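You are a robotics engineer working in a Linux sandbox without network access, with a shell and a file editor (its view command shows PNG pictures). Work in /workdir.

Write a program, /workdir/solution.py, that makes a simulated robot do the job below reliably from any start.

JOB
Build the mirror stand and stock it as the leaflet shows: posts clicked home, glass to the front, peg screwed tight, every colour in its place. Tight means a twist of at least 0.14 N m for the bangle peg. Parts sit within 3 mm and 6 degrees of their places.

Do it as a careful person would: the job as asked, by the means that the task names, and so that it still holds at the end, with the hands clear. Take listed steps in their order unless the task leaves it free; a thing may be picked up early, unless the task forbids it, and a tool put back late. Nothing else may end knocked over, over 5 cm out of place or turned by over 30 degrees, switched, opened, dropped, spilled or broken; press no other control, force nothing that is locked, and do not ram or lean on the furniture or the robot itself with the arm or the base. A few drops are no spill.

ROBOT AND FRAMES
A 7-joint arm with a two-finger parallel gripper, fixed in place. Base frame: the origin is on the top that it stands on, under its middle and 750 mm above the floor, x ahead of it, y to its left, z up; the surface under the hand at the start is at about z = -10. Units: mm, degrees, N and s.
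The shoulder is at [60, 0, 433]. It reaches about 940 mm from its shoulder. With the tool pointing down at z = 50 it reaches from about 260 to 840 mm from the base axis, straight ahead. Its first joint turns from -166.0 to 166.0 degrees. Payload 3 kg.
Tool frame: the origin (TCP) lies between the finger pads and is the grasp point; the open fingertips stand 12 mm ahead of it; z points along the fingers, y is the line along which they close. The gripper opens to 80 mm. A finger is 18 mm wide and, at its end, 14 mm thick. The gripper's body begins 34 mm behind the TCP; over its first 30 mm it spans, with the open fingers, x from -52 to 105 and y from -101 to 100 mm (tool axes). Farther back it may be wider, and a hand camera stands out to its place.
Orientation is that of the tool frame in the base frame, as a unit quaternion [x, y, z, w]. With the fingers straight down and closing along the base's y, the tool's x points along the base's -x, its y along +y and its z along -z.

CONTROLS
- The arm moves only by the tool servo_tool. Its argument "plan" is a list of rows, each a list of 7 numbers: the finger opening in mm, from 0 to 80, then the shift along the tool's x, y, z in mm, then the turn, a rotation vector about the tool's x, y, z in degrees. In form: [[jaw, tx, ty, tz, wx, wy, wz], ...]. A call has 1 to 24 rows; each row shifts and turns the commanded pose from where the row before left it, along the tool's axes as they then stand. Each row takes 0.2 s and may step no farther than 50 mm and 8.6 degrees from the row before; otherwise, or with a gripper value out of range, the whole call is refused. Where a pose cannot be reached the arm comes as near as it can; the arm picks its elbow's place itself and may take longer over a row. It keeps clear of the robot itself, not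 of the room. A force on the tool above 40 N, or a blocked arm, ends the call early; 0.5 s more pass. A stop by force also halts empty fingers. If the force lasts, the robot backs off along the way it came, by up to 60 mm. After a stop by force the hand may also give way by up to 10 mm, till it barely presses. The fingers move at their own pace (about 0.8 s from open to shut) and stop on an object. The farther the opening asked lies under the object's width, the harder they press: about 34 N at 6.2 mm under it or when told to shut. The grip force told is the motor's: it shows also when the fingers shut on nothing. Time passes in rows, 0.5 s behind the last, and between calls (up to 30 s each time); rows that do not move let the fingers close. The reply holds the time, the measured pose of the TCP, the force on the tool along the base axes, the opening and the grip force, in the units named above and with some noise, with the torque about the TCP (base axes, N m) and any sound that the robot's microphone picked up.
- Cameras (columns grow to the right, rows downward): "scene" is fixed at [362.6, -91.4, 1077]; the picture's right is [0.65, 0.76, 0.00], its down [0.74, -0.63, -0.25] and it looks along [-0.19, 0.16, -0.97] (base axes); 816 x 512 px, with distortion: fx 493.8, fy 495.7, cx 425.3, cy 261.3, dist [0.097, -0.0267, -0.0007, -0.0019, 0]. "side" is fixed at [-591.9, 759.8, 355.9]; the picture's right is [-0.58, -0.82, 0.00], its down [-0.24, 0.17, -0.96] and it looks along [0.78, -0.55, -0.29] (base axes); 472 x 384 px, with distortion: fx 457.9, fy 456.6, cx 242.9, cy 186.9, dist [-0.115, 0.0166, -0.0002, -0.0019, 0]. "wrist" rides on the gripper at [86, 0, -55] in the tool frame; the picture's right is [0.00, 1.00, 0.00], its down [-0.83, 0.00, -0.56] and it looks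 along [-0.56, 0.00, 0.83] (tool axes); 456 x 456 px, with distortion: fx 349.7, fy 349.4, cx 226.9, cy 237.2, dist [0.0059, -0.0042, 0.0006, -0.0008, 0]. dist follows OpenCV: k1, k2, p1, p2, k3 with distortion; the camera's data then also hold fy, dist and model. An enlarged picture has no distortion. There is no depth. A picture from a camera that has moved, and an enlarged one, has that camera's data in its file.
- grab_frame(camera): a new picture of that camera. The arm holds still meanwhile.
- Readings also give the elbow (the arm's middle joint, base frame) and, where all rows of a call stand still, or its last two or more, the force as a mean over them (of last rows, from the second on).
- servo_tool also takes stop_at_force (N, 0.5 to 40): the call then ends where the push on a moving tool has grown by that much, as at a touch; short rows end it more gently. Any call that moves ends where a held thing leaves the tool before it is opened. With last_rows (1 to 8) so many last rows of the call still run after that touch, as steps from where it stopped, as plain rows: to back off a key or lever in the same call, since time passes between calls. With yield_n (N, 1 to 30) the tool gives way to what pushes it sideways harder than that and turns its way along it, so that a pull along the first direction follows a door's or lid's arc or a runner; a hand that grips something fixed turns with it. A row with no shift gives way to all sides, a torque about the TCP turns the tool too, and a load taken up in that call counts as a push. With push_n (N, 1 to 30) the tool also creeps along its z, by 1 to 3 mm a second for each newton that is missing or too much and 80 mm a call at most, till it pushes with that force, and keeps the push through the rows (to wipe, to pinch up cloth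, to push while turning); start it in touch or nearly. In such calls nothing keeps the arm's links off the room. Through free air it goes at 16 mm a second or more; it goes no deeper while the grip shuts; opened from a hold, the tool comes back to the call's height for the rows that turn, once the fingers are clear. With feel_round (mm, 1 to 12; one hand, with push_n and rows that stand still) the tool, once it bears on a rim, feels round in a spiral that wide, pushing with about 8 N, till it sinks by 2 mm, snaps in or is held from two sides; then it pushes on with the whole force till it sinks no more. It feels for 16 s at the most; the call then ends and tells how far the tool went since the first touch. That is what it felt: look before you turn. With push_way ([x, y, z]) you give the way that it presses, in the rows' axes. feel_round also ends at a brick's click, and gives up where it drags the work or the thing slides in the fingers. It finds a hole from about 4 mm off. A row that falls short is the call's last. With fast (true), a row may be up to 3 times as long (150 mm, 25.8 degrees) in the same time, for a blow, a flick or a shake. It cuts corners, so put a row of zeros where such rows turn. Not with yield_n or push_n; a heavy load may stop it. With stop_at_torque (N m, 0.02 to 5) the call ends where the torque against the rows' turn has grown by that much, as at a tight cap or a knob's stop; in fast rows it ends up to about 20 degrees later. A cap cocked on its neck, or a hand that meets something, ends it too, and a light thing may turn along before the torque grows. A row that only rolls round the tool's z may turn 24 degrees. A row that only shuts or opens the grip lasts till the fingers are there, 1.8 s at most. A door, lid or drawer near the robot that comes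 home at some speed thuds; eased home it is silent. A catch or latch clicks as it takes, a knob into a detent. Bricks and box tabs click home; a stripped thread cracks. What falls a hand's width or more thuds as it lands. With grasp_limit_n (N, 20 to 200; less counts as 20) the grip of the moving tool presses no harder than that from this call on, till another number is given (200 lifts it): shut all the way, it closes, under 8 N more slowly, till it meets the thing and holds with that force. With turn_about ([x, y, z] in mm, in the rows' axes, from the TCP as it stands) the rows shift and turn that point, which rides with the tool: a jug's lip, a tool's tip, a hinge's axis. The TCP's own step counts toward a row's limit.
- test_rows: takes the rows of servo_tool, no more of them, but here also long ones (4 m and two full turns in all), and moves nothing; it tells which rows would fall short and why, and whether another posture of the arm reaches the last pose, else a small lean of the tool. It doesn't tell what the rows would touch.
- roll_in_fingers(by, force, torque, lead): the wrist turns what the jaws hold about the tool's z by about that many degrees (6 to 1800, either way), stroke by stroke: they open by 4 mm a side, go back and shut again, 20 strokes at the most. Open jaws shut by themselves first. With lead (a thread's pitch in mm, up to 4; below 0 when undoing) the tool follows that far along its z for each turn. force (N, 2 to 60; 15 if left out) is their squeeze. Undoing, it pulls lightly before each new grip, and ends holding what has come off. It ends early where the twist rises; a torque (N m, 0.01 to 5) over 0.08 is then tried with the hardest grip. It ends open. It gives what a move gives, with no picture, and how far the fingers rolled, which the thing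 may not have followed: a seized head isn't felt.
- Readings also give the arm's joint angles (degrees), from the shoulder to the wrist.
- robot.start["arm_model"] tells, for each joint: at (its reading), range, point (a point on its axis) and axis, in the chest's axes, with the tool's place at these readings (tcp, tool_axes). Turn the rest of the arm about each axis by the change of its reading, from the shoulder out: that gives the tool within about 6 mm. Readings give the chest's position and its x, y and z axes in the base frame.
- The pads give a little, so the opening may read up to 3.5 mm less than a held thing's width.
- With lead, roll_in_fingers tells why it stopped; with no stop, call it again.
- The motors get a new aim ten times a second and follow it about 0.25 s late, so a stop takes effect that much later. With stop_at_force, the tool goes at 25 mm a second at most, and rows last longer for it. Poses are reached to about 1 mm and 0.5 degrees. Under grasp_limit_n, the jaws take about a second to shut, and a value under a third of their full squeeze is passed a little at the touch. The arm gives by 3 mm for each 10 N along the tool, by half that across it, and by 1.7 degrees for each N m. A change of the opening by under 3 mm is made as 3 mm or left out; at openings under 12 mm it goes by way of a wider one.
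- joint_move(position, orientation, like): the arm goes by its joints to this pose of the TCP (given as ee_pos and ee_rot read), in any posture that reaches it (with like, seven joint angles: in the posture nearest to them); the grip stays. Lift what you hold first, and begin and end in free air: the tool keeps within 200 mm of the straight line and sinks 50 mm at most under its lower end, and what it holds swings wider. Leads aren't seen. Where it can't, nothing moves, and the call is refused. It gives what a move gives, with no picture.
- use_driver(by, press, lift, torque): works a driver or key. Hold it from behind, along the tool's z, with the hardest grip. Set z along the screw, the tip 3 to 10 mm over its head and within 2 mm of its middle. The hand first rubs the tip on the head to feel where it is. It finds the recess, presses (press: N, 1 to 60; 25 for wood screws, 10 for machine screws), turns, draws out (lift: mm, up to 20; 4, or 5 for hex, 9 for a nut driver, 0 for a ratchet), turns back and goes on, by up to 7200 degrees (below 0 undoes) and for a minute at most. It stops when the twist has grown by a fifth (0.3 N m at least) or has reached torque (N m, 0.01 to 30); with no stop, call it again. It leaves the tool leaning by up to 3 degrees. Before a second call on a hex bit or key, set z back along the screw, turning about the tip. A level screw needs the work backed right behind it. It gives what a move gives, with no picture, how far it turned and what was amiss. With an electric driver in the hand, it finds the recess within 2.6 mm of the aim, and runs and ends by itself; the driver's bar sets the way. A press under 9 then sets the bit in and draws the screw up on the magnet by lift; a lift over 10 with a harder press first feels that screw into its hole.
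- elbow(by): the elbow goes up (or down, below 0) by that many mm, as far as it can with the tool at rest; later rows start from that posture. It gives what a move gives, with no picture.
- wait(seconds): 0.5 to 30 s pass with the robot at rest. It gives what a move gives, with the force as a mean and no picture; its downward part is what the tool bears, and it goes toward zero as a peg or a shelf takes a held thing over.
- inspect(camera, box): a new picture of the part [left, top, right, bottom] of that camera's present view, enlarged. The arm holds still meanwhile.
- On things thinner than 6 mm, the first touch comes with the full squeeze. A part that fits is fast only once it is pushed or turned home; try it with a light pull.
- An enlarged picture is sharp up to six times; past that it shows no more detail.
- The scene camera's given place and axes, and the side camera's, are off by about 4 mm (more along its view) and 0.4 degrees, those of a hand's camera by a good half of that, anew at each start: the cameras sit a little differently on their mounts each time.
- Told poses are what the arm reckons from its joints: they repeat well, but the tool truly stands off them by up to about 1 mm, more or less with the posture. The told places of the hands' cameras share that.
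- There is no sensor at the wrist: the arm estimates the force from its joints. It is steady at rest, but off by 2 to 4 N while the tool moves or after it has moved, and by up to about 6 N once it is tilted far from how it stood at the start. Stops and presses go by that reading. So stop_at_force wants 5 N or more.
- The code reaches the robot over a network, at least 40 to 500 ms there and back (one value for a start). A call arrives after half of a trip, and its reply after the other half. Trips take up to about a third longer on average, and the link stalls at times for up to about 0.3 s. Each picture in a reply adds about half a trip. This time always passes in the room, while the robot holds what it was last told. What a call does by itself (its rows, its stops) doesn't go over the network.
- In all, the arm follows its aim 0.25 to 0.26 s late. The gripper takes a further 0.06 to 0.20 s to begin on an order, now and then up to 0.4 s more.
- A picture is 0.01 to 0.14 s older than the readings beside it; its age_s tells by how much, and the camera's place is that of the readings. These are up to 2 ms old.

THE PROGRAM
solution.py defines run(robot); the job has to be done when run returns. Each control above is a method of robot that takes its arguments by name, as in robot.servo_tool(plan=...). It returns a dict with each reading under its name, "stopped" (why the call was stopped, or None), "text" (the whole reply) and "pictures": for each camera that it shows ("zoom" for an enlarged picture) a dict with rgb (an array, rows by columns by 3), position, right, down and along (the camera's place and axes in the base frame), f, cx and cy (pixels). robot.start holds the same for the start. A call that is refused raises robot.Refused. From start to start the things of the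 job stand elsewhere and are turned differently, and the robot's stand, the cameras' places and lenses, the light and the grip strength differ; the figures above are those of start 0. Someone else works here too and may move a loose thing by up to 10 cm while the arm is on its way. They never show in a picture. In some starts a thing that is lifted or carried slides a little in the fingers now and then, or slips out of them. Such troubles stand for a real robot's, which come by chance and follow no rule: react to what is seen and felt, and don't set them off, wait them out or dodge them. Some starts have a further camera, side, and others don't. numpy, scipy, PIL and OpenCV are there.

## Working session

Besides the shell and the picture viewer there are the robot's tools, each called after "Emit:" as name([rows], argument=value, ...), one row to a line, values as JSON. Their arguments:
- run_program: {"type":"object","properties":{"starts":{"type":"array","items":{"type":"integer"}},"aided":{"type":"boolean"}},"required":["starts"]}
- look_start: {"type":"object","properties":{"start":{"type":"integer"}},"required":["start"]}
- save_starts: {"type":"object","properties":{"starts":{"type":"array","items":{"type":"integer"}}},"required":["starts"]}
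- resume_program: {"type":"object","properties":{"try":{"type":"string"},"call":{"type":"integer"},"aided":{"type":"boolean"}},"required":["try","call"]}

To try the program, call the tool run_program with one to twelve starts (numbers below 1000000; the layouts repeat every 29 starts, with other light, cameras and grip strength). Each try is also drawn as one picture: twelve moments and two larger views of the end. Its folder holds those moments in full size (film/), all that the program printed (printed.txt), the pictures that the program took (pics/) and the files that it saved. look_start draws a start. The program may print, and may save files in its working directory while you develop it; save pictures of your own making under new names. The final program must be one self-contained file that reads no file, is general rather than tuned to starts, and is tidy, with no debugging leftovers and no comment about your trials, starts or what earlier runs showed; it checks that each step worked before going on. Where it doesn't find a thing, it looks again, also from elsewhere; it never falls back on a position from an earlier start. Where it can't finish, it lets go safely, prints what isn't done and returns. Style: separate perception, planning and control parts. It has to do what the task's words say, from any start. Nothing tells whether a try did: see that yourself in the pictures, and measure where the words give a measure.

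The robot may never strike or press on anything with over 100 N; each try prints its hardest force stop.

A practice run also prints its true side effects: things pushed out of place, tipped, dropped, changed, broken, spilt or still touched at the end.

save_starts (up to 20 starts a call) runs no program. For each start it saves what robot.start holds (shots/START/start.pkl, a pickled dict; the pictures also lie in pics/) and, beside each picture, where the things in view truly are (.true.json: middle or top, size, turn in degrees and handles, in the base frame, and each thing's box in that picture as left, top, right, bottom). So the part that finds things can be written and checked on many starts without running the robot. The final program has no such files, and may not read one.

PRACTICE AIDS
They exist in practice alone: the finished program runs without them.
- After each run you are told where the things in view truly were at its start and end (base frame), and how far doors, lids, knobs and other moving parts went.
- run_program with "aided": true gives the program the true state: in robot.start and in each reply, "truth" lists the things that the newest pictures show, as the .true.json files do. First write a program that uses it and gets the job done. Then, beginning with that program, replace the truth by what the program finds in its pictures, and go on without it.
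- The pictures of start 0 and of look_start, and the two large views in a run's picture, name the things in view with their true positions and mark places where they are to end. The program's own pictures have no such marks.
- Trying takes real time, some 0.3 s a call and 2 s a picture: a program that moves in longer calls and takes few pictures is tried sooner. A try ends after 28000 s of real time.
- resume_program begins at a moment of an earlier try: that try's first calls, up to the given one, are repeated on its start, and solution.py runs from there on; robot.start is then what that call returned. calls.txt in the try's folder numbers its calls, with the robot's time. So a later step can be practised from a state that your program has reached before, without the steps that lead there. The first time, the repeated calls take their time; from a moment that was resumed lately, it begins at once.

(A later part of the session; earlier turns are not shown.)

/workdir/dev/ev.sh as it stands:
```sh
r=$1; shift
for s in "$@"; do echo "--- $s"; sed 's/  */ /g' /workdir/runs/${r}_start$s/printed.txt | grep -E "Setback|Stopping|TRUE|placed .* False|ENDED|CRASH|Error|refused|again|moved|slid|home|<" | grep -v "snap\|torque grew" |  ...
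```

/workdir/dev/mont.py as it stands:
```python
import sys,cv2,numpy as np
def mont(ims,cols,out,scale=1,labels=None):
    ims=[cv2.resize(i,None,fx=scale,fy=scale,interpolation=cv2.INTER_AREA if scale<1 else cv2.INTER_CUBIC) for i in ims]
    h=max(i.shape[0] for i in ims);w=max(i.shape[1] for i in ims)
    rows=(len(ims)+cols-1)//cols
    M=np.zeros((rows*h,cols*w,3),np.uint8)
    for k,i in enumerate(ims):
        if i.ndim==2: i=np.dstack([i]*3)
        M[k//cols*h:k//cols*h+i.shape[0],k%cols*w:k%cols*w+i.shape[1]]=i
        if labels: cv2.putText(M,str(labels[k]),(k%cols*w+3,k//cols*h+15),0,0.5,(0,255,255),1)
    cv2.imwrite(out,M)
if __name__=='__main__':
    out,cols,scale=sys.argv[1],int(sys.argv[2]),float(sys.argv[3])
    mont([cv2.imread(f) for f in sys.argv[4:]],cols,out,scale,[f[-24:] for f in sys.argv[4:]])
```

```bash
cd /workdir/dev && cat parts/50_plan.py parts/52_plan2.py
```

```text
# ====================================================================== planning

SHOULDER = np.array([60.0, 0.0, 433.0])
ARM_LINKS = ((0, 0, 0), (0, -90, 0), (0, 90, 316), (82.5, 90, 0), (-82.5, -90, 384), (0, 90, 0), (88, 90, 0))
JOINT_SIGN = np.array([1, 1, 1, -1, 1, -1, 1.0])
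JOINT_ZERO = np.array([0, 0, 0, 0, 0, 180, 0.0])
JOINT_RANGE = np.array([(-164, 164), (-99, 99), (-164, 164), (6, 174), (-164, 164), (-33, 179), (-209, 119.0)])
STRAIGHT_ELBOW = 27.0
ARM_BALLS = np.array([  # link, place on it, radius
    (1, 0, -150, 0, 62), (1, 0, 0, 70, 60), (0, 0, -70, 0, 60), (2, 0, 0, -80, 60), (2, 82, 55, 0, 56),
    (3, 0, 0, 55, 56), (3, -82, 80, 0, 58), (4, 0, 0, -220, 58), (4, 0, 50, -170, 45), (4, 0, 85, -110, 35),
    (4, 0, 90, -55, 38), (4, 0, 82, 0, 50), (4, 0, 35, 0, 50), (4, 0, -8, 0, 52), (5, 45, 0, 0, 48),
    (5, 88, 40, 0, 50), (5, 88, -15, 0, 50)], float)
FOREARM = slice(7, None)


def arm_frames(q):
    """The frames of the seven links and of the tool, for rows of joint angles."""
    angle = np.radians(np.atleast_2d(q) * JOINT_SIGN + JOINT_ZERO)
    T, frames = pose(*SHOULDER), []
    spin = np.tile(np.eye(4), (len(angle), 1, 1))
    for (a, alpha, d), c, s in zip(ARM_LINKS, np.cos(angle).T, np.sin(angle).T):
        spin[:, 0, 0], spin[:, 0, 1], spin[:, 1, 0], spin[:, 1, 1], spin[:, 2, 3] = c, -s, s, c, d
        T = T @ (pose(a) @ turn(x=alpha)) @ spin
        frames.append(T)
    return np.stack(frames + [T @ pose(0, 0, 207, 180)], 1)


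def solve_joints(targets, seeds, steps=14):
    """Joint angles near the seeds that reach the tool poses; NaN where none are found."""
    q = np.array(np.broadcast_to(seeds, (len(targets), 7)), float)
    lost = np.isnan(q).any(1)
    q[lost] = JOINT_RANGE.mean(1)
    low, high = JOINT_RANGE[:, 0] + 0.5, JOINT_RANGE[:, 1] - 0.5
    low[3] = STRAIGHT_ELBOW + 8
    free = np.ones_like(q)
    for _ in range(steps):
        F = arm_frames(q)
        twist_left = Rotation.from_matrix(targets[:, :3, :3] @ F[:, 7, :3, :3].transpose(0, 2, 1)).as_rotvec()
        error = np.hstack([targets[:, :3, 3] - F[:, 7, :3, 3], 250 * twist_left])
        if norm(error).max() < 0.1:
            break
        axes = F[:, :7, :3, 2] * JOINT_SIGN[:, None]
        Jt = np.concatenate([np.cross(axes, F[:, 7:, :3, 3] - F[:, :7, :3, 3]), 250 * axes], 2)
        W = Jt * free[..., None]
        dq = np.degrees(W @ np.linalg.solve(Jt.transpose(0, 2, 1) @ W + 60 * np.eye(6), error[..., None]))[..., 0]
        wanted = q + dq / np.maximum(abs(dq).max(1, keepdims=True) / 25, 1)
        q = np.clip(wanted, low, high)
        free = np.where(q == wanted, 1.0, 0.01)
    q[lost | (norm(error) > 0.5)] = np.nan
    return q


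def all_postures(targets):
    """Postures for each tool pose, found by putting the wrist at many places round the tool's axis."""
    z = targets[:, None, :3, 2]
    back = SHOULDER - targets[:, None, :3, 3] + 207 * z
    outward = -unit(back - z * (back * z).sum(2, keepdims=True))
    angle = np.radians(np.tile(np.arange(-120, 121, 5.0), 2))[:, None]
    x6 = outward * np.cos(angle) + np.cross(z, outward) * np.sin(angle)
    R6 = np.stack(np.broadcast_arrays(x6, -z, np.cross(z, x6)), 3)
    vx, vy, vz = np.moveaxis(((back + 88 * x6)[:, :, None] @ R6)[:, :, 0], 2, 0)  # the shoulder, from the wrist
    x7 = (-targets[:, None, None, :3, 0] @ R6)[:, :, 0]
    upper, fore = np.hypot(316, 82.5), np.hypot(384, 82.5)
    with np.errstate(invalid="ignore"):
        bend = np.arccos((vx ** 2 + vy ** 2 + vz ** 2 - upper ** 2 - fore ** 2) / (2 * upper * fore))
        q4 = -bend - np.arctan2(82.5, 316) - np.arctan2(82.5, 384)
        along = -384 - 316 * np.cos(q4) + 82.5 * np.sin(q4)
        q6 = np.arctan2(vx, vy) + np.repeat((1, -1), len(angle) // 2) * np.arccos(along / np.hypot(vx, vy))
    q5 = np.arctan2(vz, vx * np.cos(q6) - vy * np.sin(q6))
    wrist = Rotation.from_euler("YZY", np.nan_to_num(np.stack([-q4, q5, -q6], 2)).reshape(-1, 3)).as_matrix()
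    R3 = R6 @ (wrist @ turn(x=90)[:3, :3]).transpose(0, 2, 1).reshape(R6.shape)
    q = np.concatenate([np.stack([np.arctan2(s * R3[..., 1, 2], s * R3[..., 0, 2]),
                                  s * np.arccos(np.clip(R3[..., 2, 2], -1, 1)),
                                  np.arctan2(s * R3[..., 2, 1], -s * R3[..., 2, 0]),
                                  q4, q5, q6, np.arctan2(x7[..., 2], x7[..., 0])], 2) for s in (1, -1)], 1)
    middle = JOINT_RANGE.mean(1)
    return middle + wrap((np.degrees(q) - JOINT_ZERO) * JOINT_SIGN - middle)


def posture_cost(q):
    """Grows as joints near their ends, the arm stretches or the elbow swings out."""
    room = np.minimum(q - JOINT_RANGE[:, 0], JOINT_RANGE[:, 1] - q)
    cost = (ramp(room, np.array([25, 20, 25, 8, 25, 20, 30]), 0) ** 2).sum(-1) * 2.5
    cost += 3 * ramp(q[..., 3] - STRAIGHT_ELBOW, 40, 5) ** 2 + (q[..., 2] / 90) ** 2 + (q[..., 4] / 150) ** 2
    return np.where((room > (3, 3, 3, 0.4, 3, 3, 5)).all(-1), cost, np.inf)


def arm_clearance(q, obstacles):
    """The least gap of the arm's links to the obstacles; gaps within the robot, which it minds itself, count fourfold."""
    q = np.atleast_2d(q)
    F = arm_frames(np.nan_to_num(q))
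    links = F[:, ARM_BALLS[:, 0].astype(int)]
    balls = (links[..., :3, :3] @ ARM_BALLS[:, 1:4, None])[..., 0] + links[..., :3, 3]

    def gap(boxes, which):
        return (boxes.distance(balls[:, which].reshape(-1, 3)).reshape(len(q), -1) - ARM_BALLS[which, 4]).min(1)

    folded = norm(balls[:, :3, None] - balls[:, None, FOREARM]) - ARM_BALLS[:3, 4:] - ARM_BALLS[FOREARM, 4] - 18
    own = np.min([gap(STAND, slice(None)), gap(TRUNK, FOREARM), folded.min((1, 2)),
                  box_clearance(PALM, F[:, 7], STAND + TRUNK, 15.0)], 0)
    least = np.minimum(4 * own, gap(obstacles, FOREARM))
    return np.where(np.isnan(q).any(1), -1.0, least)


def postures(targets, obstacles, least_gap=6.0):
    """The best posture for each tool pose, and its cost (infinite where there is none)."""
    options = all_postures(np.asarray(targets).reshape(-1, 4, 4))
    plain = posture_cost(options)
    order = plain.argsort(1)
    rows = np.arange(len(options))
    best, cost = np.full((len(rows), 7), np.nan), np.full(len(rows), np.inf)
    for rank in (0, 1, 2, 3, 5, 7, 10, 14, 19):
        k = np.flatnonzero(plain[rows, order[:, rank]] + 0.1 < cost)
        if not len(k):
            break
        q = options[k, order[k, rank]]
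        gap = arm_clearance(q, obstacles)
        trial = np.where(gap > least_gap, plain[k, order[k, rank]] + 2 * ramp(gap, 45, least_gap) ** 2, np.inf)
        better = trial < cost[k]
        best[k[better]], cost[k[better]] = q[better], trial[better]
    return best, cost


HOVER = 18.0  # height over a seat's entry at which a part is clear of it
BACK = 60.0  # the hand comes and goes this far in a straight line


class Station:
    """A grasp on a part at some place: the tool's pose, posture and opening, and where the empty hand is clear."""

    def __init__(self, grasp, tool, height, opening, way, q, cost):
        self.grasp, self.tool, self.height, self.opening, self.q, self.cost = grasp, tool, height, opening, q, cost
        self.clear = shifted(tool, way * BACK)


def slid(poses, by):
    poses = np.array(poses)
    poses[..., :3, 3] += by
    return poses


def swept_clearance(moving, poses, by, fixed, enough=3.0):
    stops = np.concatenate([slid(poses, by * t) for t in (0.12, 0.3, 0.52, 0.76, 1)])
    return box_clearance(moving, stops, fixed, enough).reshape(5, -1).min(0)


def finger_room(tools, width, seat, taking, own, others, fixtures):
    """For each tool pose the best height over the seat and finger opening, with a cost."""
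    best = np.tile([np.inf, 0, 0], (len(tools), 1))
    spares = (9, 6, 4, 2.8) if taking else (5, 2.8)
    openings = [min(80, max(14, width + 2 * spare)) for spare in spares]
    fit = [box_clearance(finger_boxes(opening), tools, own, 2.0) > 0.2 for opening in openings]
    for height in np.unique(np.append(np.arange(0, seat.sink, 2.0), seat.sink)):
        at = slid(tools, UP * height)
        palm = np.zeros(len(at))
        hopeful = best[:, 0] > height / 12 + 0.15
        palm[hopeful] = box_clearance(PALM, at[hopeful], others, 12.0)
        for spare, opening, fits in zip(spares, openings, fit):
            cost = 1.5 * ramp(palm, 12, 2) ** 2 + height / 12 + (6 / spare ** 2 if taking else 0.3 / spare)
            k = np.flatnonzero((palm > 2) & fits & (cost < best[:, 0]))
            fingers = finger_boxes(opening, width)
            gap, fixed = (box_clearance(fingers, at[k], boxes, 5.0) for boxes in (others, fixtures))
            cost = cost[k] + 0.8 * ramp(gap, 4, 0.5) ** 2 + ramp(fixed - gap, 0, 3)
            better = (gap > 0.5) & (cost < best[k, 0])
            best[k[better]] = np.column_stack([cost[better], np.tile((height, opening), (better.sum(), 1))])
    return best.T


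def free_ways(tools, hand, own, others):
    """For each tool pose a direction in which the hand gets clear; NaN where there is none."""
    ways = np.full((len(tools), 3), np.nan)
    for up in (0, 1, 100, -0.3):
        k = np.flatnonzero(np.isnan(ways[:, 0]))
        way = unit(up * UP - tools[k, :3, 2])
        free = ((swept_clearance(hand, tools[k], way * BACK, others) > 0.5)
                & (swept_clearance(hand, tools[k], way * BACK, own) > -0.5))
        ways[k[free]] = way[free]
    return ways


def stations(world, part, seat, options, taking):
    """The grasps with which a part can be taken from a seat, or let go there."""
    obstacles = world.obstacles(part)
    others = (obstacles + STAND).within(seat.T[:3, 3], 400)
    own = part.kind.shape.boxes.at(seat.T)
    found = []
    if swept_clearance(own, [pose()], UP * (seat.entry + HOVER), STAND)[0] < 2:
        return found
    for width in {g.width for g in options}:
        group = np.array([g for g in options if g.width == width])
        tools = np.array([seat.T @ g.T for g in group])
        k = (tools[:, 2, 2] < 0.15) & (abs(tools[:, 2, 1]) < 0.4)
        group, tools = group[k], tools[k]
        costs, heights, openings = finger_room(tools, width, seat, taking, own, others, world.fixtures() + STAND)
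        for opening in np.unique(openings[np.isfinite(costs)]):
            k = np.flatnonzero(np.isfinite(costs) & (openings == opening))
            at, rise = slid(tools[k], UP * heights[k, None]), UP * (seat.entry + HOVER - heights[k, None])
            ways = free_ways(at, PALM + finger_boxes(opening), own, others)
            free = ~np.isnan(ways[:, 0]) & (swept_clearance(PALM + finger_boxes(width), at, rise, others) > 0.5)
            if free.any():
                k, at, rise, ways = k[free], at[free], rise[free], ways[free]
                q, extra = postures_through(at, (ways * BACK, rise), obstacles)
                extra += costs[k] + 3 * abs(at[:, 2, 1]) + [g.cost / 2 + world.mistrust(T) for g, T in zip(group[k], at)]
                found += [Station(*row) for row in zip(group[k], at, heights[k], openings[k], ways, q, extra)
                          if np.isfinite(row[-1])]
    return found


def postures_through(tools, shifts, obstacles):
    """Postures at the tool poses from which the arm can also go by each of the shifts, and their costs."""
    ends = [tools] + [slid(tools, by) for by in shifts]
    best, cost = np.full((len(tools), 7), np.nan), np.full(len(tools), np.inf)
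    k = np.arange(len(tools))
    for first in ends:
        seed, least = postures(first[k], obstacles)
        k, seed, least = k[np.isfinite(least)], seed[np.isfinite(least)], least[np.isfinite(least)]
        if len(k):
            qs = [solve_joints(end[k], seed) for end in ends]
            trial = np.max([least] + [np.where(arm_clearance(q, obstacles) > 5, posture_cost(q), np.inf) for q in qs], 0)
            better = trial < cost[k]
            best[k[better]], cost[k[better]] = qs[0][better], trial[better]
            k = k[trial > least + 1]
        if not len(k):
            break
    return best, cost


def cheapest_pair(takes, gives):
    cheapest = {s.grasp.family: s for s in sorted(gives, key=lambda s: -s.cost)}
    pairs = [(a.cost + cheapest[a.grasp.family].cost, a, cheapest[a.grasp.family])
             for a in takes if a.grasp.family in cheapest]
    return min(pairs, key=lambda pair: pair[0], default=(np.inf, None, None))


def related(kind, found):
    families = {s.grasp.family for s in found}
    return [g for g in kind.grasps if g.family in families]


def present_seat(world, part, T):
    """The seat that a part at T has to be lifted out of."""
    return Seat(T, world.depth_in_seat(part, T) or part.kind.stand * (T[2, 2] > 0.9))


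def free_places(world, part, attitudes, near):
    """Seats on the table, tray or board where a part has room, handiest first."""
    places = [world.parts_tray @ pose(x, y) for x in (-70, 0, 70) for y in (-48, 0, 48)]
    places += [world.board @ pose(x, y, -BOARD_THICKNESS) for x in range(-550, 551, 100) for y in (-125, -215, -305)]
    places += [world.board @ pose(x, y) for x, y in ((-50, 12), (10, 12), (135, 20), (-140, 48), (0, 30))]
    places = np.array([T @ A for T in places for A in attitudes])
    room = box_clearance(part.kind.shape.boxes, slid(places, 12 * UP), world.obstacles(part) + STAND)
    level = box_clearance(part.kind.shape.boxes.grown(1.0), slid(places, 3.5 * UP), world.fixtures())
    places = sorted(places[(room > 9) & (level > 0) & world.over_table(places[:, :3, 3])],
                    key=lambda T: abs(norm(T[:2, 3] - SHOULDER[:2]) - 430) + 0.3 * apart(T, near)[0])
    return [Seat(T, 0.0, 1.0) for T in places]


def resting_places(world, part, near):
    """Seats where a part can be stood upright in order to take it anew."""
    if part.name in BRUSH_STANDS:
        seats = [Seat(world.stock_tray @ pose(*xy), BRUSH_STAND_HEIGHT, 14.0) for xy in BRUSH_STANDS.values()]
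        taken = [p.T[:3, 3] for p in world.parts.values() if p is not part and p.T is not None]
        return [seat for seat in seats if norm(np.array(taken) - seat.T[:3, 3]).min() > 15]
    if part.kind.stand:
        return []
    return free_places(world, part, [pose(yaw=a) for a in ((0,) if part.kind.round else (0, 45, 90, 135))], near)[:12]


DETOUR = 5.0  # the cost of setting a part down on its way


def plan_transfer(world, part, T, seat, gives):
    """How to take a part at T, and where to let go: at its seat, or first upright at a resting place."""
    kind = part.kind
    takes = stations(world, part, present_seat(world, part, T), kind.grasps, True)
    best = (*cheapest_pair(takes, gives), seat)
    if takes and gives:
        least = DETOUR + min(s.cost for s in takes) + min(s.cost for s in gives)
        for rest in resting_places(world, part, T) if best[0] > least + 1.5 else ():
            cost, take, give = cheapest_pair(takes, stations(world, part, rest, related(kind, takes), False))
            if cost + DETOUR < best[0]:
                cost += DETOUR + cheapest_pair(stations(world, part, rest, related(kind, gives), True), gives)[0]
                best = min(best, (cost, take, give, rest), key=lambda plan: plan[0])
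            if best[0] < least + 2.5:
                break
    return best, takes


def roll_range(tool, q, obstacles):
    """How far the hand is free to roll back and forth about its axis."""
    hand, limits = PALM + finger_boxes(56), []
    for angles in np.outer((-1, 1), np.arange(0, 121, 5.0)):
        free = box_clearance(hand, [tool @ pose(yaw=a) for a in angles], obstacles + STAND, 8.0) > 6
        free &= (q[6] + angles > JOINT_RANGE[6, 0] + 5) & (q[6] + angles < JOINT_RANGE[6, 1] - 5)
        limits.append(angles[max(np.cumprod(free).sum() - 1, 0)])
    return limits


def giving_stations(world, part, seat, options):
    """The stations at a seat; at a thread the hand has to stand along it and have room for its strokes."""
    if not seat.threaded:
        return stations(world, part, seat, options, False)
    found = stations(world, part, seat, [g for g in options if g.lean < 3 and norm(g.T[:2, 3]) < 3], False)
    obstacles = world.obstacles(part).within(seat.T[:3, 3], 300)
    for station in found:
        station.cost += 100 / max(np.ptp(roll_range(station.tool, station.q, obstacles)), 1)
    return found


def plan_release(world, part, grasp, seat):
    """The best station at which a part can be let go as it is held, or None."""
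    options = [Grasp(pose(yaw=a) @ grasp.T, grasp.width) for a in part.kind.turns]
    return min(giving_stations(world, part, seat, options), key=lambda station: station.cost, default=None)


def plan_move(world, part, seat):
    """The next move that brings a part toward its seat: (cost, station to take, station to give, seat)."""
    gives = giving_stations(world, part, seat, part.kind.grasps)
    best, takes = plan_transfer(world, part, part.T, seat, gives)
    if takes and gives and best[0] > 3 * DETOUR and part.T[2, 2] < 0.5:
        lying = shifted(part.T, -part.middle)
        lying = raised(lying, -part.kind.shape.edges.at(lying).points[:, 2].min())
        for rest in free_places(world, part, [pose(yaw=a) @ lying for a in range(0, 360, 60)], part.T)[:18]:
            cost, take, give = cheapest_pair(takes, stations(world, part, rest, related(part.kind, takes), False))
            if cost + DETOUR < best[0]:
                cost += DETOUR + plan_transfer(world, part, rest.T, seat, gives)[0][0]
                if cost < best[0]:
                    return cost, take, give, rest
    return best


ROOMY = 18.0  # the gap kept on the way from place to place
ABOVE_LOOSE_THINGS = 140.0  # and the height over the table


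def joint_line(a, b, step=3.0):
    return np.linspace(a, b, 2 + int(abs(b - a).max() / step))


def exits(q, each_gap):
    """Paths that lead from a posture up into free air, each with a cost; the plainest ones come first."""
    tool = arm_frames(q)[0, 7]
    out = unit((tool[:3, 3] - SHOULDER) * (1, 1, 0))
    side, back = np.cross(UP, out), -tool[:3, 2]
    least = np.minimum(4.0, each_gap(q) - 0.7)
    lengths = np.append([7, 14], np.arange(25.0, 330, 20))
    ways = [UP, UP + back, UP + 0.4 * out, UP - out, UP + side, UP - side, back, UP + out, UP - 3 * out,
            UP + 3 * side, UP - 3 * side, UP + 3 * out]
    for n, (lean, way) in enumerate(itertools.product((0, 0.15, -0.15), ways)):
        tools = np.array([turn(*side * lean * d) @ tool for d in lengths])
        tools[:, :3, 3] = tool[:3, 3] + unit(way) * lengths[:, None]
        path = np.vstack([q, solve_joints(tools, q)])
        gaps = each_gap(path)
        reached = np.cumprod((gaps > least).all(0) & (abs(np.diff(path, axis=0, prepend=q[None])).max(1) < 30))
        gap = gaps.min(0)
        found = [(lengths[k - 1] + 10 * n, path[:k + 1]) for k in (4, 6, 8, 11, 14, 18) if reached[k] and gap[k] > ROOMY]
        if n == 0 and gap[0] > ROOMY:
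            found.insert(0, (0.0, path[:1]))
        for cost, path in found[::-2]:
            heading = yaw_of(shifted(arm_frames(path[-1])[0, 7], -SHOULDER), 3)
            high = np.array([np.clip(heading, -150, 110), -12, 0, 128, 0, 64, path[-1, 6]])
            onward = joint_line(path[-1], high)
            if each_gap(onward).min() > ROOMY:
                found.append((cost + 400, np.vstack([path, onward])))
        yield found


def wander(ups, downs, gaps):
    """Lets two sets of paths grow toward random postures till two of them join; None if they do not."""
    random, sides = np.random.default_rng(0), (ups, downs)
    ends = np.array([ups[0][0], downs[0][0]])
    least = min(10, gaps(ups[-1][-1])[0] - 0.7, gaps(downs[-1][-1])[0] - 0.7)

    def grow(paths, toward):
        path = min(paths, key=lambda path: norm(path[-1] - toward))
        line = joint_line(path[-1], toward, 1.5)
        free = np.cumprod(gaps(line) > least).sum()
        paths.append(np.vstack([path, line if free == len(line) else line[:2 * free // 3]]))
        return free == len(line)

    for n in range(300):
        between = random.uniform(*np.sort(ends, 0)) - (0, 25, 0, 15, 0, -20, 0)
        grow(sides[n % 2], np.clip(between + random.normal(0, 25, 7), *(JOINT_RANGE + (8, -8)).T))
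        if grow(sides[1 - n % 2], sides[n % 2][-1][-1]):
            return np.vstack([ups[-1], downs[-1][::-1]])
    return None


def plan_path(world, start, goal, hand, load):
    """Joint angles from one posture to another that keep the arm, the hand and its load clear of everything."""
    obstacles = world.obstacles()
    corners = (hand + load).corners()

    def each_gap(path):
        tools = arm_frames(np.nan_to_num(path))[:, 7]
        pairs = itertools.product((hand, load), (obstacles, STAND + TRUNK))
        return np.array([box_clearance(moving, tools, fixed) for moving, fixed in pairs] + [arm_clearance(path, obstacles)])

    def gaps(path):
        return each_gap(path).min(0)

    def passable(path):
        tools = arm_frames(path)[:, 7]
        if norm(apply(tools[0], corners) - apply(tools[-1], corners)).max() < 40 and len(path) < 8:
            gap = gaps(path)
            return gap.min() > min(10, gap[0] - 1, gap[-1] - 1)
        lowest = (tools[:, 2, :3] @ corners.T + tools[:, 2, 3:]).min()
        return lowest > world.table + ABOVE_LOOSE_THINGS and gaps(path[::4]).min() > ROOMY and gaps(path).min() > ROOMY

    if passable(joint_line(start, goal)):
        return joint_line(start, goal)
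    ups, downs = [], []
    for new_ups, new_downs in zip(exits(start, each_gap), exits(goal, each_gap)):
        pairs = [*itertools.product(new_ups, downs + new_downs), *itertools.product(ups, new_downs)]
        for (_, up), (_, down) in sorted(pairs, key=lambda pair: pair[0][0] + pair[1][0]):
            across = joint_line(up[-1], down[-1])
            if passable(across):
                return np.vstack([up, across, down[::-1]])
        ups, downs = ups + new_ups, downs + new_downs
    return wander([path for _, path in ups] or [start[None]], [path for _, path in downs] or [goal[None]], gaps)


def comes_through(world, q, tools, planned):
    """Whether the arm, led by its tool alone, stays clear and ends in a posture about as good as the planned one."""
    path = [q]
    for tool in tools:
        path.append(solve_joints(tool[None], path[-1])[0])
    gaps = arm_clearance(np.array(path), world.obstacles())
    return gaps.min() > min(3, gaps[0] - 1) and posture_cost(path[-1]) < posture_cost(planned) + 1.2


def legs(world, path, load):
    """Splits a path into short swings by the joints and stretches where it is too tight for those."""
    tools = arm_frames(path)[:, 7]
    roomy = box_clearance(load, tools, world.obstacles() + STAND + TRUNK) > ROOMY

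    def swings(a, b):
        share = np.append(0, np.cumsum(norm(np.diff(path[a:b + 1], axis=0))))[:, None]
        straight = arm_frames(path[a] + share / max(share[-1, 0], 1e-9) * (path[b] - path[a]))[:, 7]
        stray = abs((straight - tools[a:b + 1]) * (100, 100, 100, 1)).max()
        return roomy[a:b + 1].all() and stray < 6 and abs(path[b] - path[a]).max() < 42

    a = 0
    while a < len(path) - 1:
        b, swing = a + 1, swings(a, a + 1)
        while b < len(path) - 1 and (swings(a, b + 1) if swing else not swings(b, b + 1)):
            b += 1
        yield path[a:b + 1], swing
        a = b


def plan_view(world, now, points, distance, earlier=(), slant=20.0, load=Boxes(), ignore=()):
    """A posture from which the wrist camera sees the points, unlike the earlier camera poses."""
    target = points.mean(0)
    obstacles = world.obstacles()
    options = [(tilt, d, pose(*target, yaw) @ DOWN @ turn(y=34 - tilt) @ CAMERA @ pose(z=-d))
               for yaw in range(0, 360, 20) for tilt in (-15, 0, 15, 30, 42) for d in distance * np.array([1, 1.3])]
    cameras = np.array([C for _, _, C in options])
    cameras[:, :3, 3] = target - cameras[:, :3, 2] * np.array([d for _, d, _ in options])[:, None]
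    tools = cameras @ inv(CAMERA)
    q, cost = postures(tools, obstacles, 25.0)
    cost[box_clearance(PALM + finger_boxes(80) + load, tools, obstacles + STAND, 40.0) < 35] = np.inf
    cost += [abs(tilt - slant) / 25 + 3 * (d / distance - 1) for tilt, d, _ in options]
    blinds = world.obstacles(*ignore).grown(-1.0) + STAND + TRUNK
    for k in np.flatnonzero(np.isfinite(cost)):
        cost[k] += 5 * blinds.hide(points, cameras[k, :3, 3]).mean() + abs(q[k] - now).max() / 150 + world.mistrust(tools[k])
        cost[k] += sum(3 * ramp(norm(rotvec(inv(C) @ cameras[k])), 80, 0)
                       + 2 * ramp(angle_between(C[:3, 2], cameras[k, :3, 2]), 30, 0) for C in earlier)
    return q[cost.argmin()] if np.isfinite(cost.min()) else None
```

```bash
cd /workdir/dev && cat vis.py d2.py; W=125 bash ev.sh 032 0 4 28 35
```

```text
from sol import *
from mont import mont
import pickle,json,glob
def load_pic(path):
    d=json.load(open(path[:-4]+'.json'));d['rgb']=cv2.imread(path)[...,::-1];return d
def draw(view,items,s=1,trust=None):
    im=cv2.resize(np.ascontiguousarray(view.rgb[...,::-1]).astype(np.uint8),None,fx=s,fy=s,interpolation=cv2.INTER_CUBIC)
    for shape,T in items:
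        rows=shape.visible(apply(inv(T),view.eye))
        for u,v in (view.project(apply(T,rows[:,:3]))+.5)*s-.5:
            if abs(u)<5000 and abs(v)<5000: cv2.circle(im,(int(u*16),int(v*16)),12,(0,255,0),-1,cv2.LINE_AA,4)
    return im
def ortho(view,T,x0,x1,y0,y1,res,grid=10):
    xs=np.arange(x0,x1,res);ys=np.arange(y1,y0,-res);X,Y=np.meshgrid(xs,ys)
    im=sample(view.rgb,view.project(apply(T,np.dstack([X,Y,0*X]))))[...,::-1]
    im=np.ascontiguousarray(255*(im/255)**.75).astype(np.uint8)
    if grid:
      o=im.copy()
      for g in np.arange(np.ceil(x0/grid)*grid,x1,grid):
        u=int(round((g-x0)/res));cv2.line(o,(u,0),(u,9999),(0,255,0),1)
      for g in np.arange(np.ceil(y0/grid)*grid,y1,grid):
        u=int(round((y1-g)/res));cv2.line(o,(0,u),(9999,u),(0,255,0),1)
      im=cv2.addWeighted(im,.75,o,.25,0)
      for g in np.arange(np.ceil(x0/grid)*grid,x1,grid): cv2.putText(im,'%g'%g,(int((g-x0)/res)+1,10),0,.33,(0,255,255))
      for g in np.arange(np.ceil(y0/grid)*grid,y1,grid): cv2.putText(im,'%g'%g,(0,int((y1-g)/res)-1),0,.33,(0,255,255))
    return im
def revive(d,mount=None):
    v=View.__new__(View);v.__dict__.update(d);v.blinds=Boxes();v._edge_maps={}
    if mount is not None: v.T=v.told@mount
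    return v
def unplain(o):
    if isinstance(o,list): return [unplain(x) for x in o]
    if not isinstance(o,dict): return o
    if '_b' in o: return Boxes(o['T'],o['half'])
    if '_s' in o: return Shape(Edges(np.pad(o['rows'],((0,0),(0,14-o['rows'].shape[1])))),unplain(o['boxes']))
    if '_v' in o:
        t=o['told'];v=View(dict(right=t[:3,0],down=t[:3,1],along=t[:3,2],position=t[:3,3],f=o['f'],cx=o['centre'][0],cy=o['centre'][1],rgb=cv2.imdecode(o['png'],1)))
        v.T=o['T'];v.tool=o.get('tool');v.joints=o.get('joints');v.blinds=unplain(o['blinds']);return v
    if '_w' in o:
        W=World();W.__dict__.update(o['f'])
        for k,v in o['p'].items(): W.parts[k].__dict__.update(v)
        return W
    return {k:unplain(v) for k,v in o.items()}
def rdir(run):
    r,_,s=str(run).partition('.')
    return glob.glob(f'/workdir/runs/{int(r):03d}_start{s or "*"}')[0]
def kept(run,*tags):
    f=open(rdir(run)+'/kept.pkl','rb')
    while True:
        try: d=pickle.load(f)
        except EOFError: return
        if d['tag'] in tags: yield unplain(d)
def calls(run):
    f=open(rdir(run)+'/calls.pkl','rb')
    while True:
        try: yield pickle.load(f)
        except EOFError: return
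from plant import *
def upto(s,name):
    W=world_of(s);sl=plan_board_slide(W)
    if sl: W.slide(sl.T,sl.motion())
    for st in STEPS:
        for n in st:
            if n!=name: p=W.parts[n];p.T=W.seat(p).T;p.placed=True
        if name in st: break
    return W,W.parts[name]
if __name__=='__main__':
  for s,n in [(4,'black powder brush'),(25,'black powder brush'),(33,'black powder brush'),(35,'top rail'),(36,'top rail')]:
    W,p=upto(s,n);gives=giving_stations(W,p,W.seat(p),p.kind.grasps)
    tray=min(W.parts_tray,W.stock_tray,key=lambda T:apart(T,p.T)[0])
    print(s,(inv(W.board)@p.T)[:3,2:].T.round(2).tolist(),any(T is p.T for T in W.riders(tray)))
    with W.supposing(tray,-2000*UP):
      for w in sides(p):
        print('  way',(w@W.board[:3,:3]).round(2),end=' ')
        for L in (30,45,65,85,105,130):
            by=L*w;fr=slides_freely(W,p.T,by)
            with W.supposing(p.T,by): c=plan_transfer(W,p,p.T,None,gives)[0][0] if fr else -1;ot=W.over_table([p.middle])[0]
            print(L,f'{c:.0f}','P' if plan_part_slide(W,p,by) else '-','' if ot else 'off',end=' | ')
        print()
--- 0
[61] < servo_tool {} stopped in row 20: the force on the tool passed its limit at 40 N 
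[61] slid [23.97 19.03 2.42] [28.82 23.2 0. ] [4.67 3.76 0. ] [-1.7 -0.2 0.2] 40.0
[75] board again 0.85 [-4.38 -3.35 -0. ] -0.11
[172] TRUE SLIDE top rail [-0.56 -1.28 3.72]
Setback: there is no way to move the lipstick rack
ENDED 
--- 4
[61] slid [10.89 13.63 1.8 ] [11.35 13.97 0. ] [3.78 4.66 0. ] [-12.2 -11.5 11.2] 40.0
[76] board again 0.85 [-2.27 -2.7 -0. ] -0.07
Setback: there is no way to move the lipstick rack
ENDED 
--- 28
[57] < servo_tool {} stopped in row 16: the force on the tool passed its limit at 40 N 
[57] slid [16.42 17.07 1.34] [26.11 26.21 0. ] [4.23 4.25 0. ] [-3.4 -1.8 2.3] 40.0
[70] board again 0.86 [-2.78 -3. -0. ] -0.17
Setback: there is no way to move the lipstick rack
ENDED 
--- 35
[59] < servo_tool {} stopped in row 15: the force on the tool passed its limit at 40 N 
[59] slid [19.64 0.58 2.92] [36.95 1.84 0. ] [5.99 0.3 0. ] [-2.3 0.7 -1.3] 40.0
[73] board again 0.85 [-4.96 -0.08 -0. ] -0.11
[96] TRUE SLIDE grooved post [ 0.06 -0.05 -2.61]
Setback: there is no way to move the top rail
ENDED 
```

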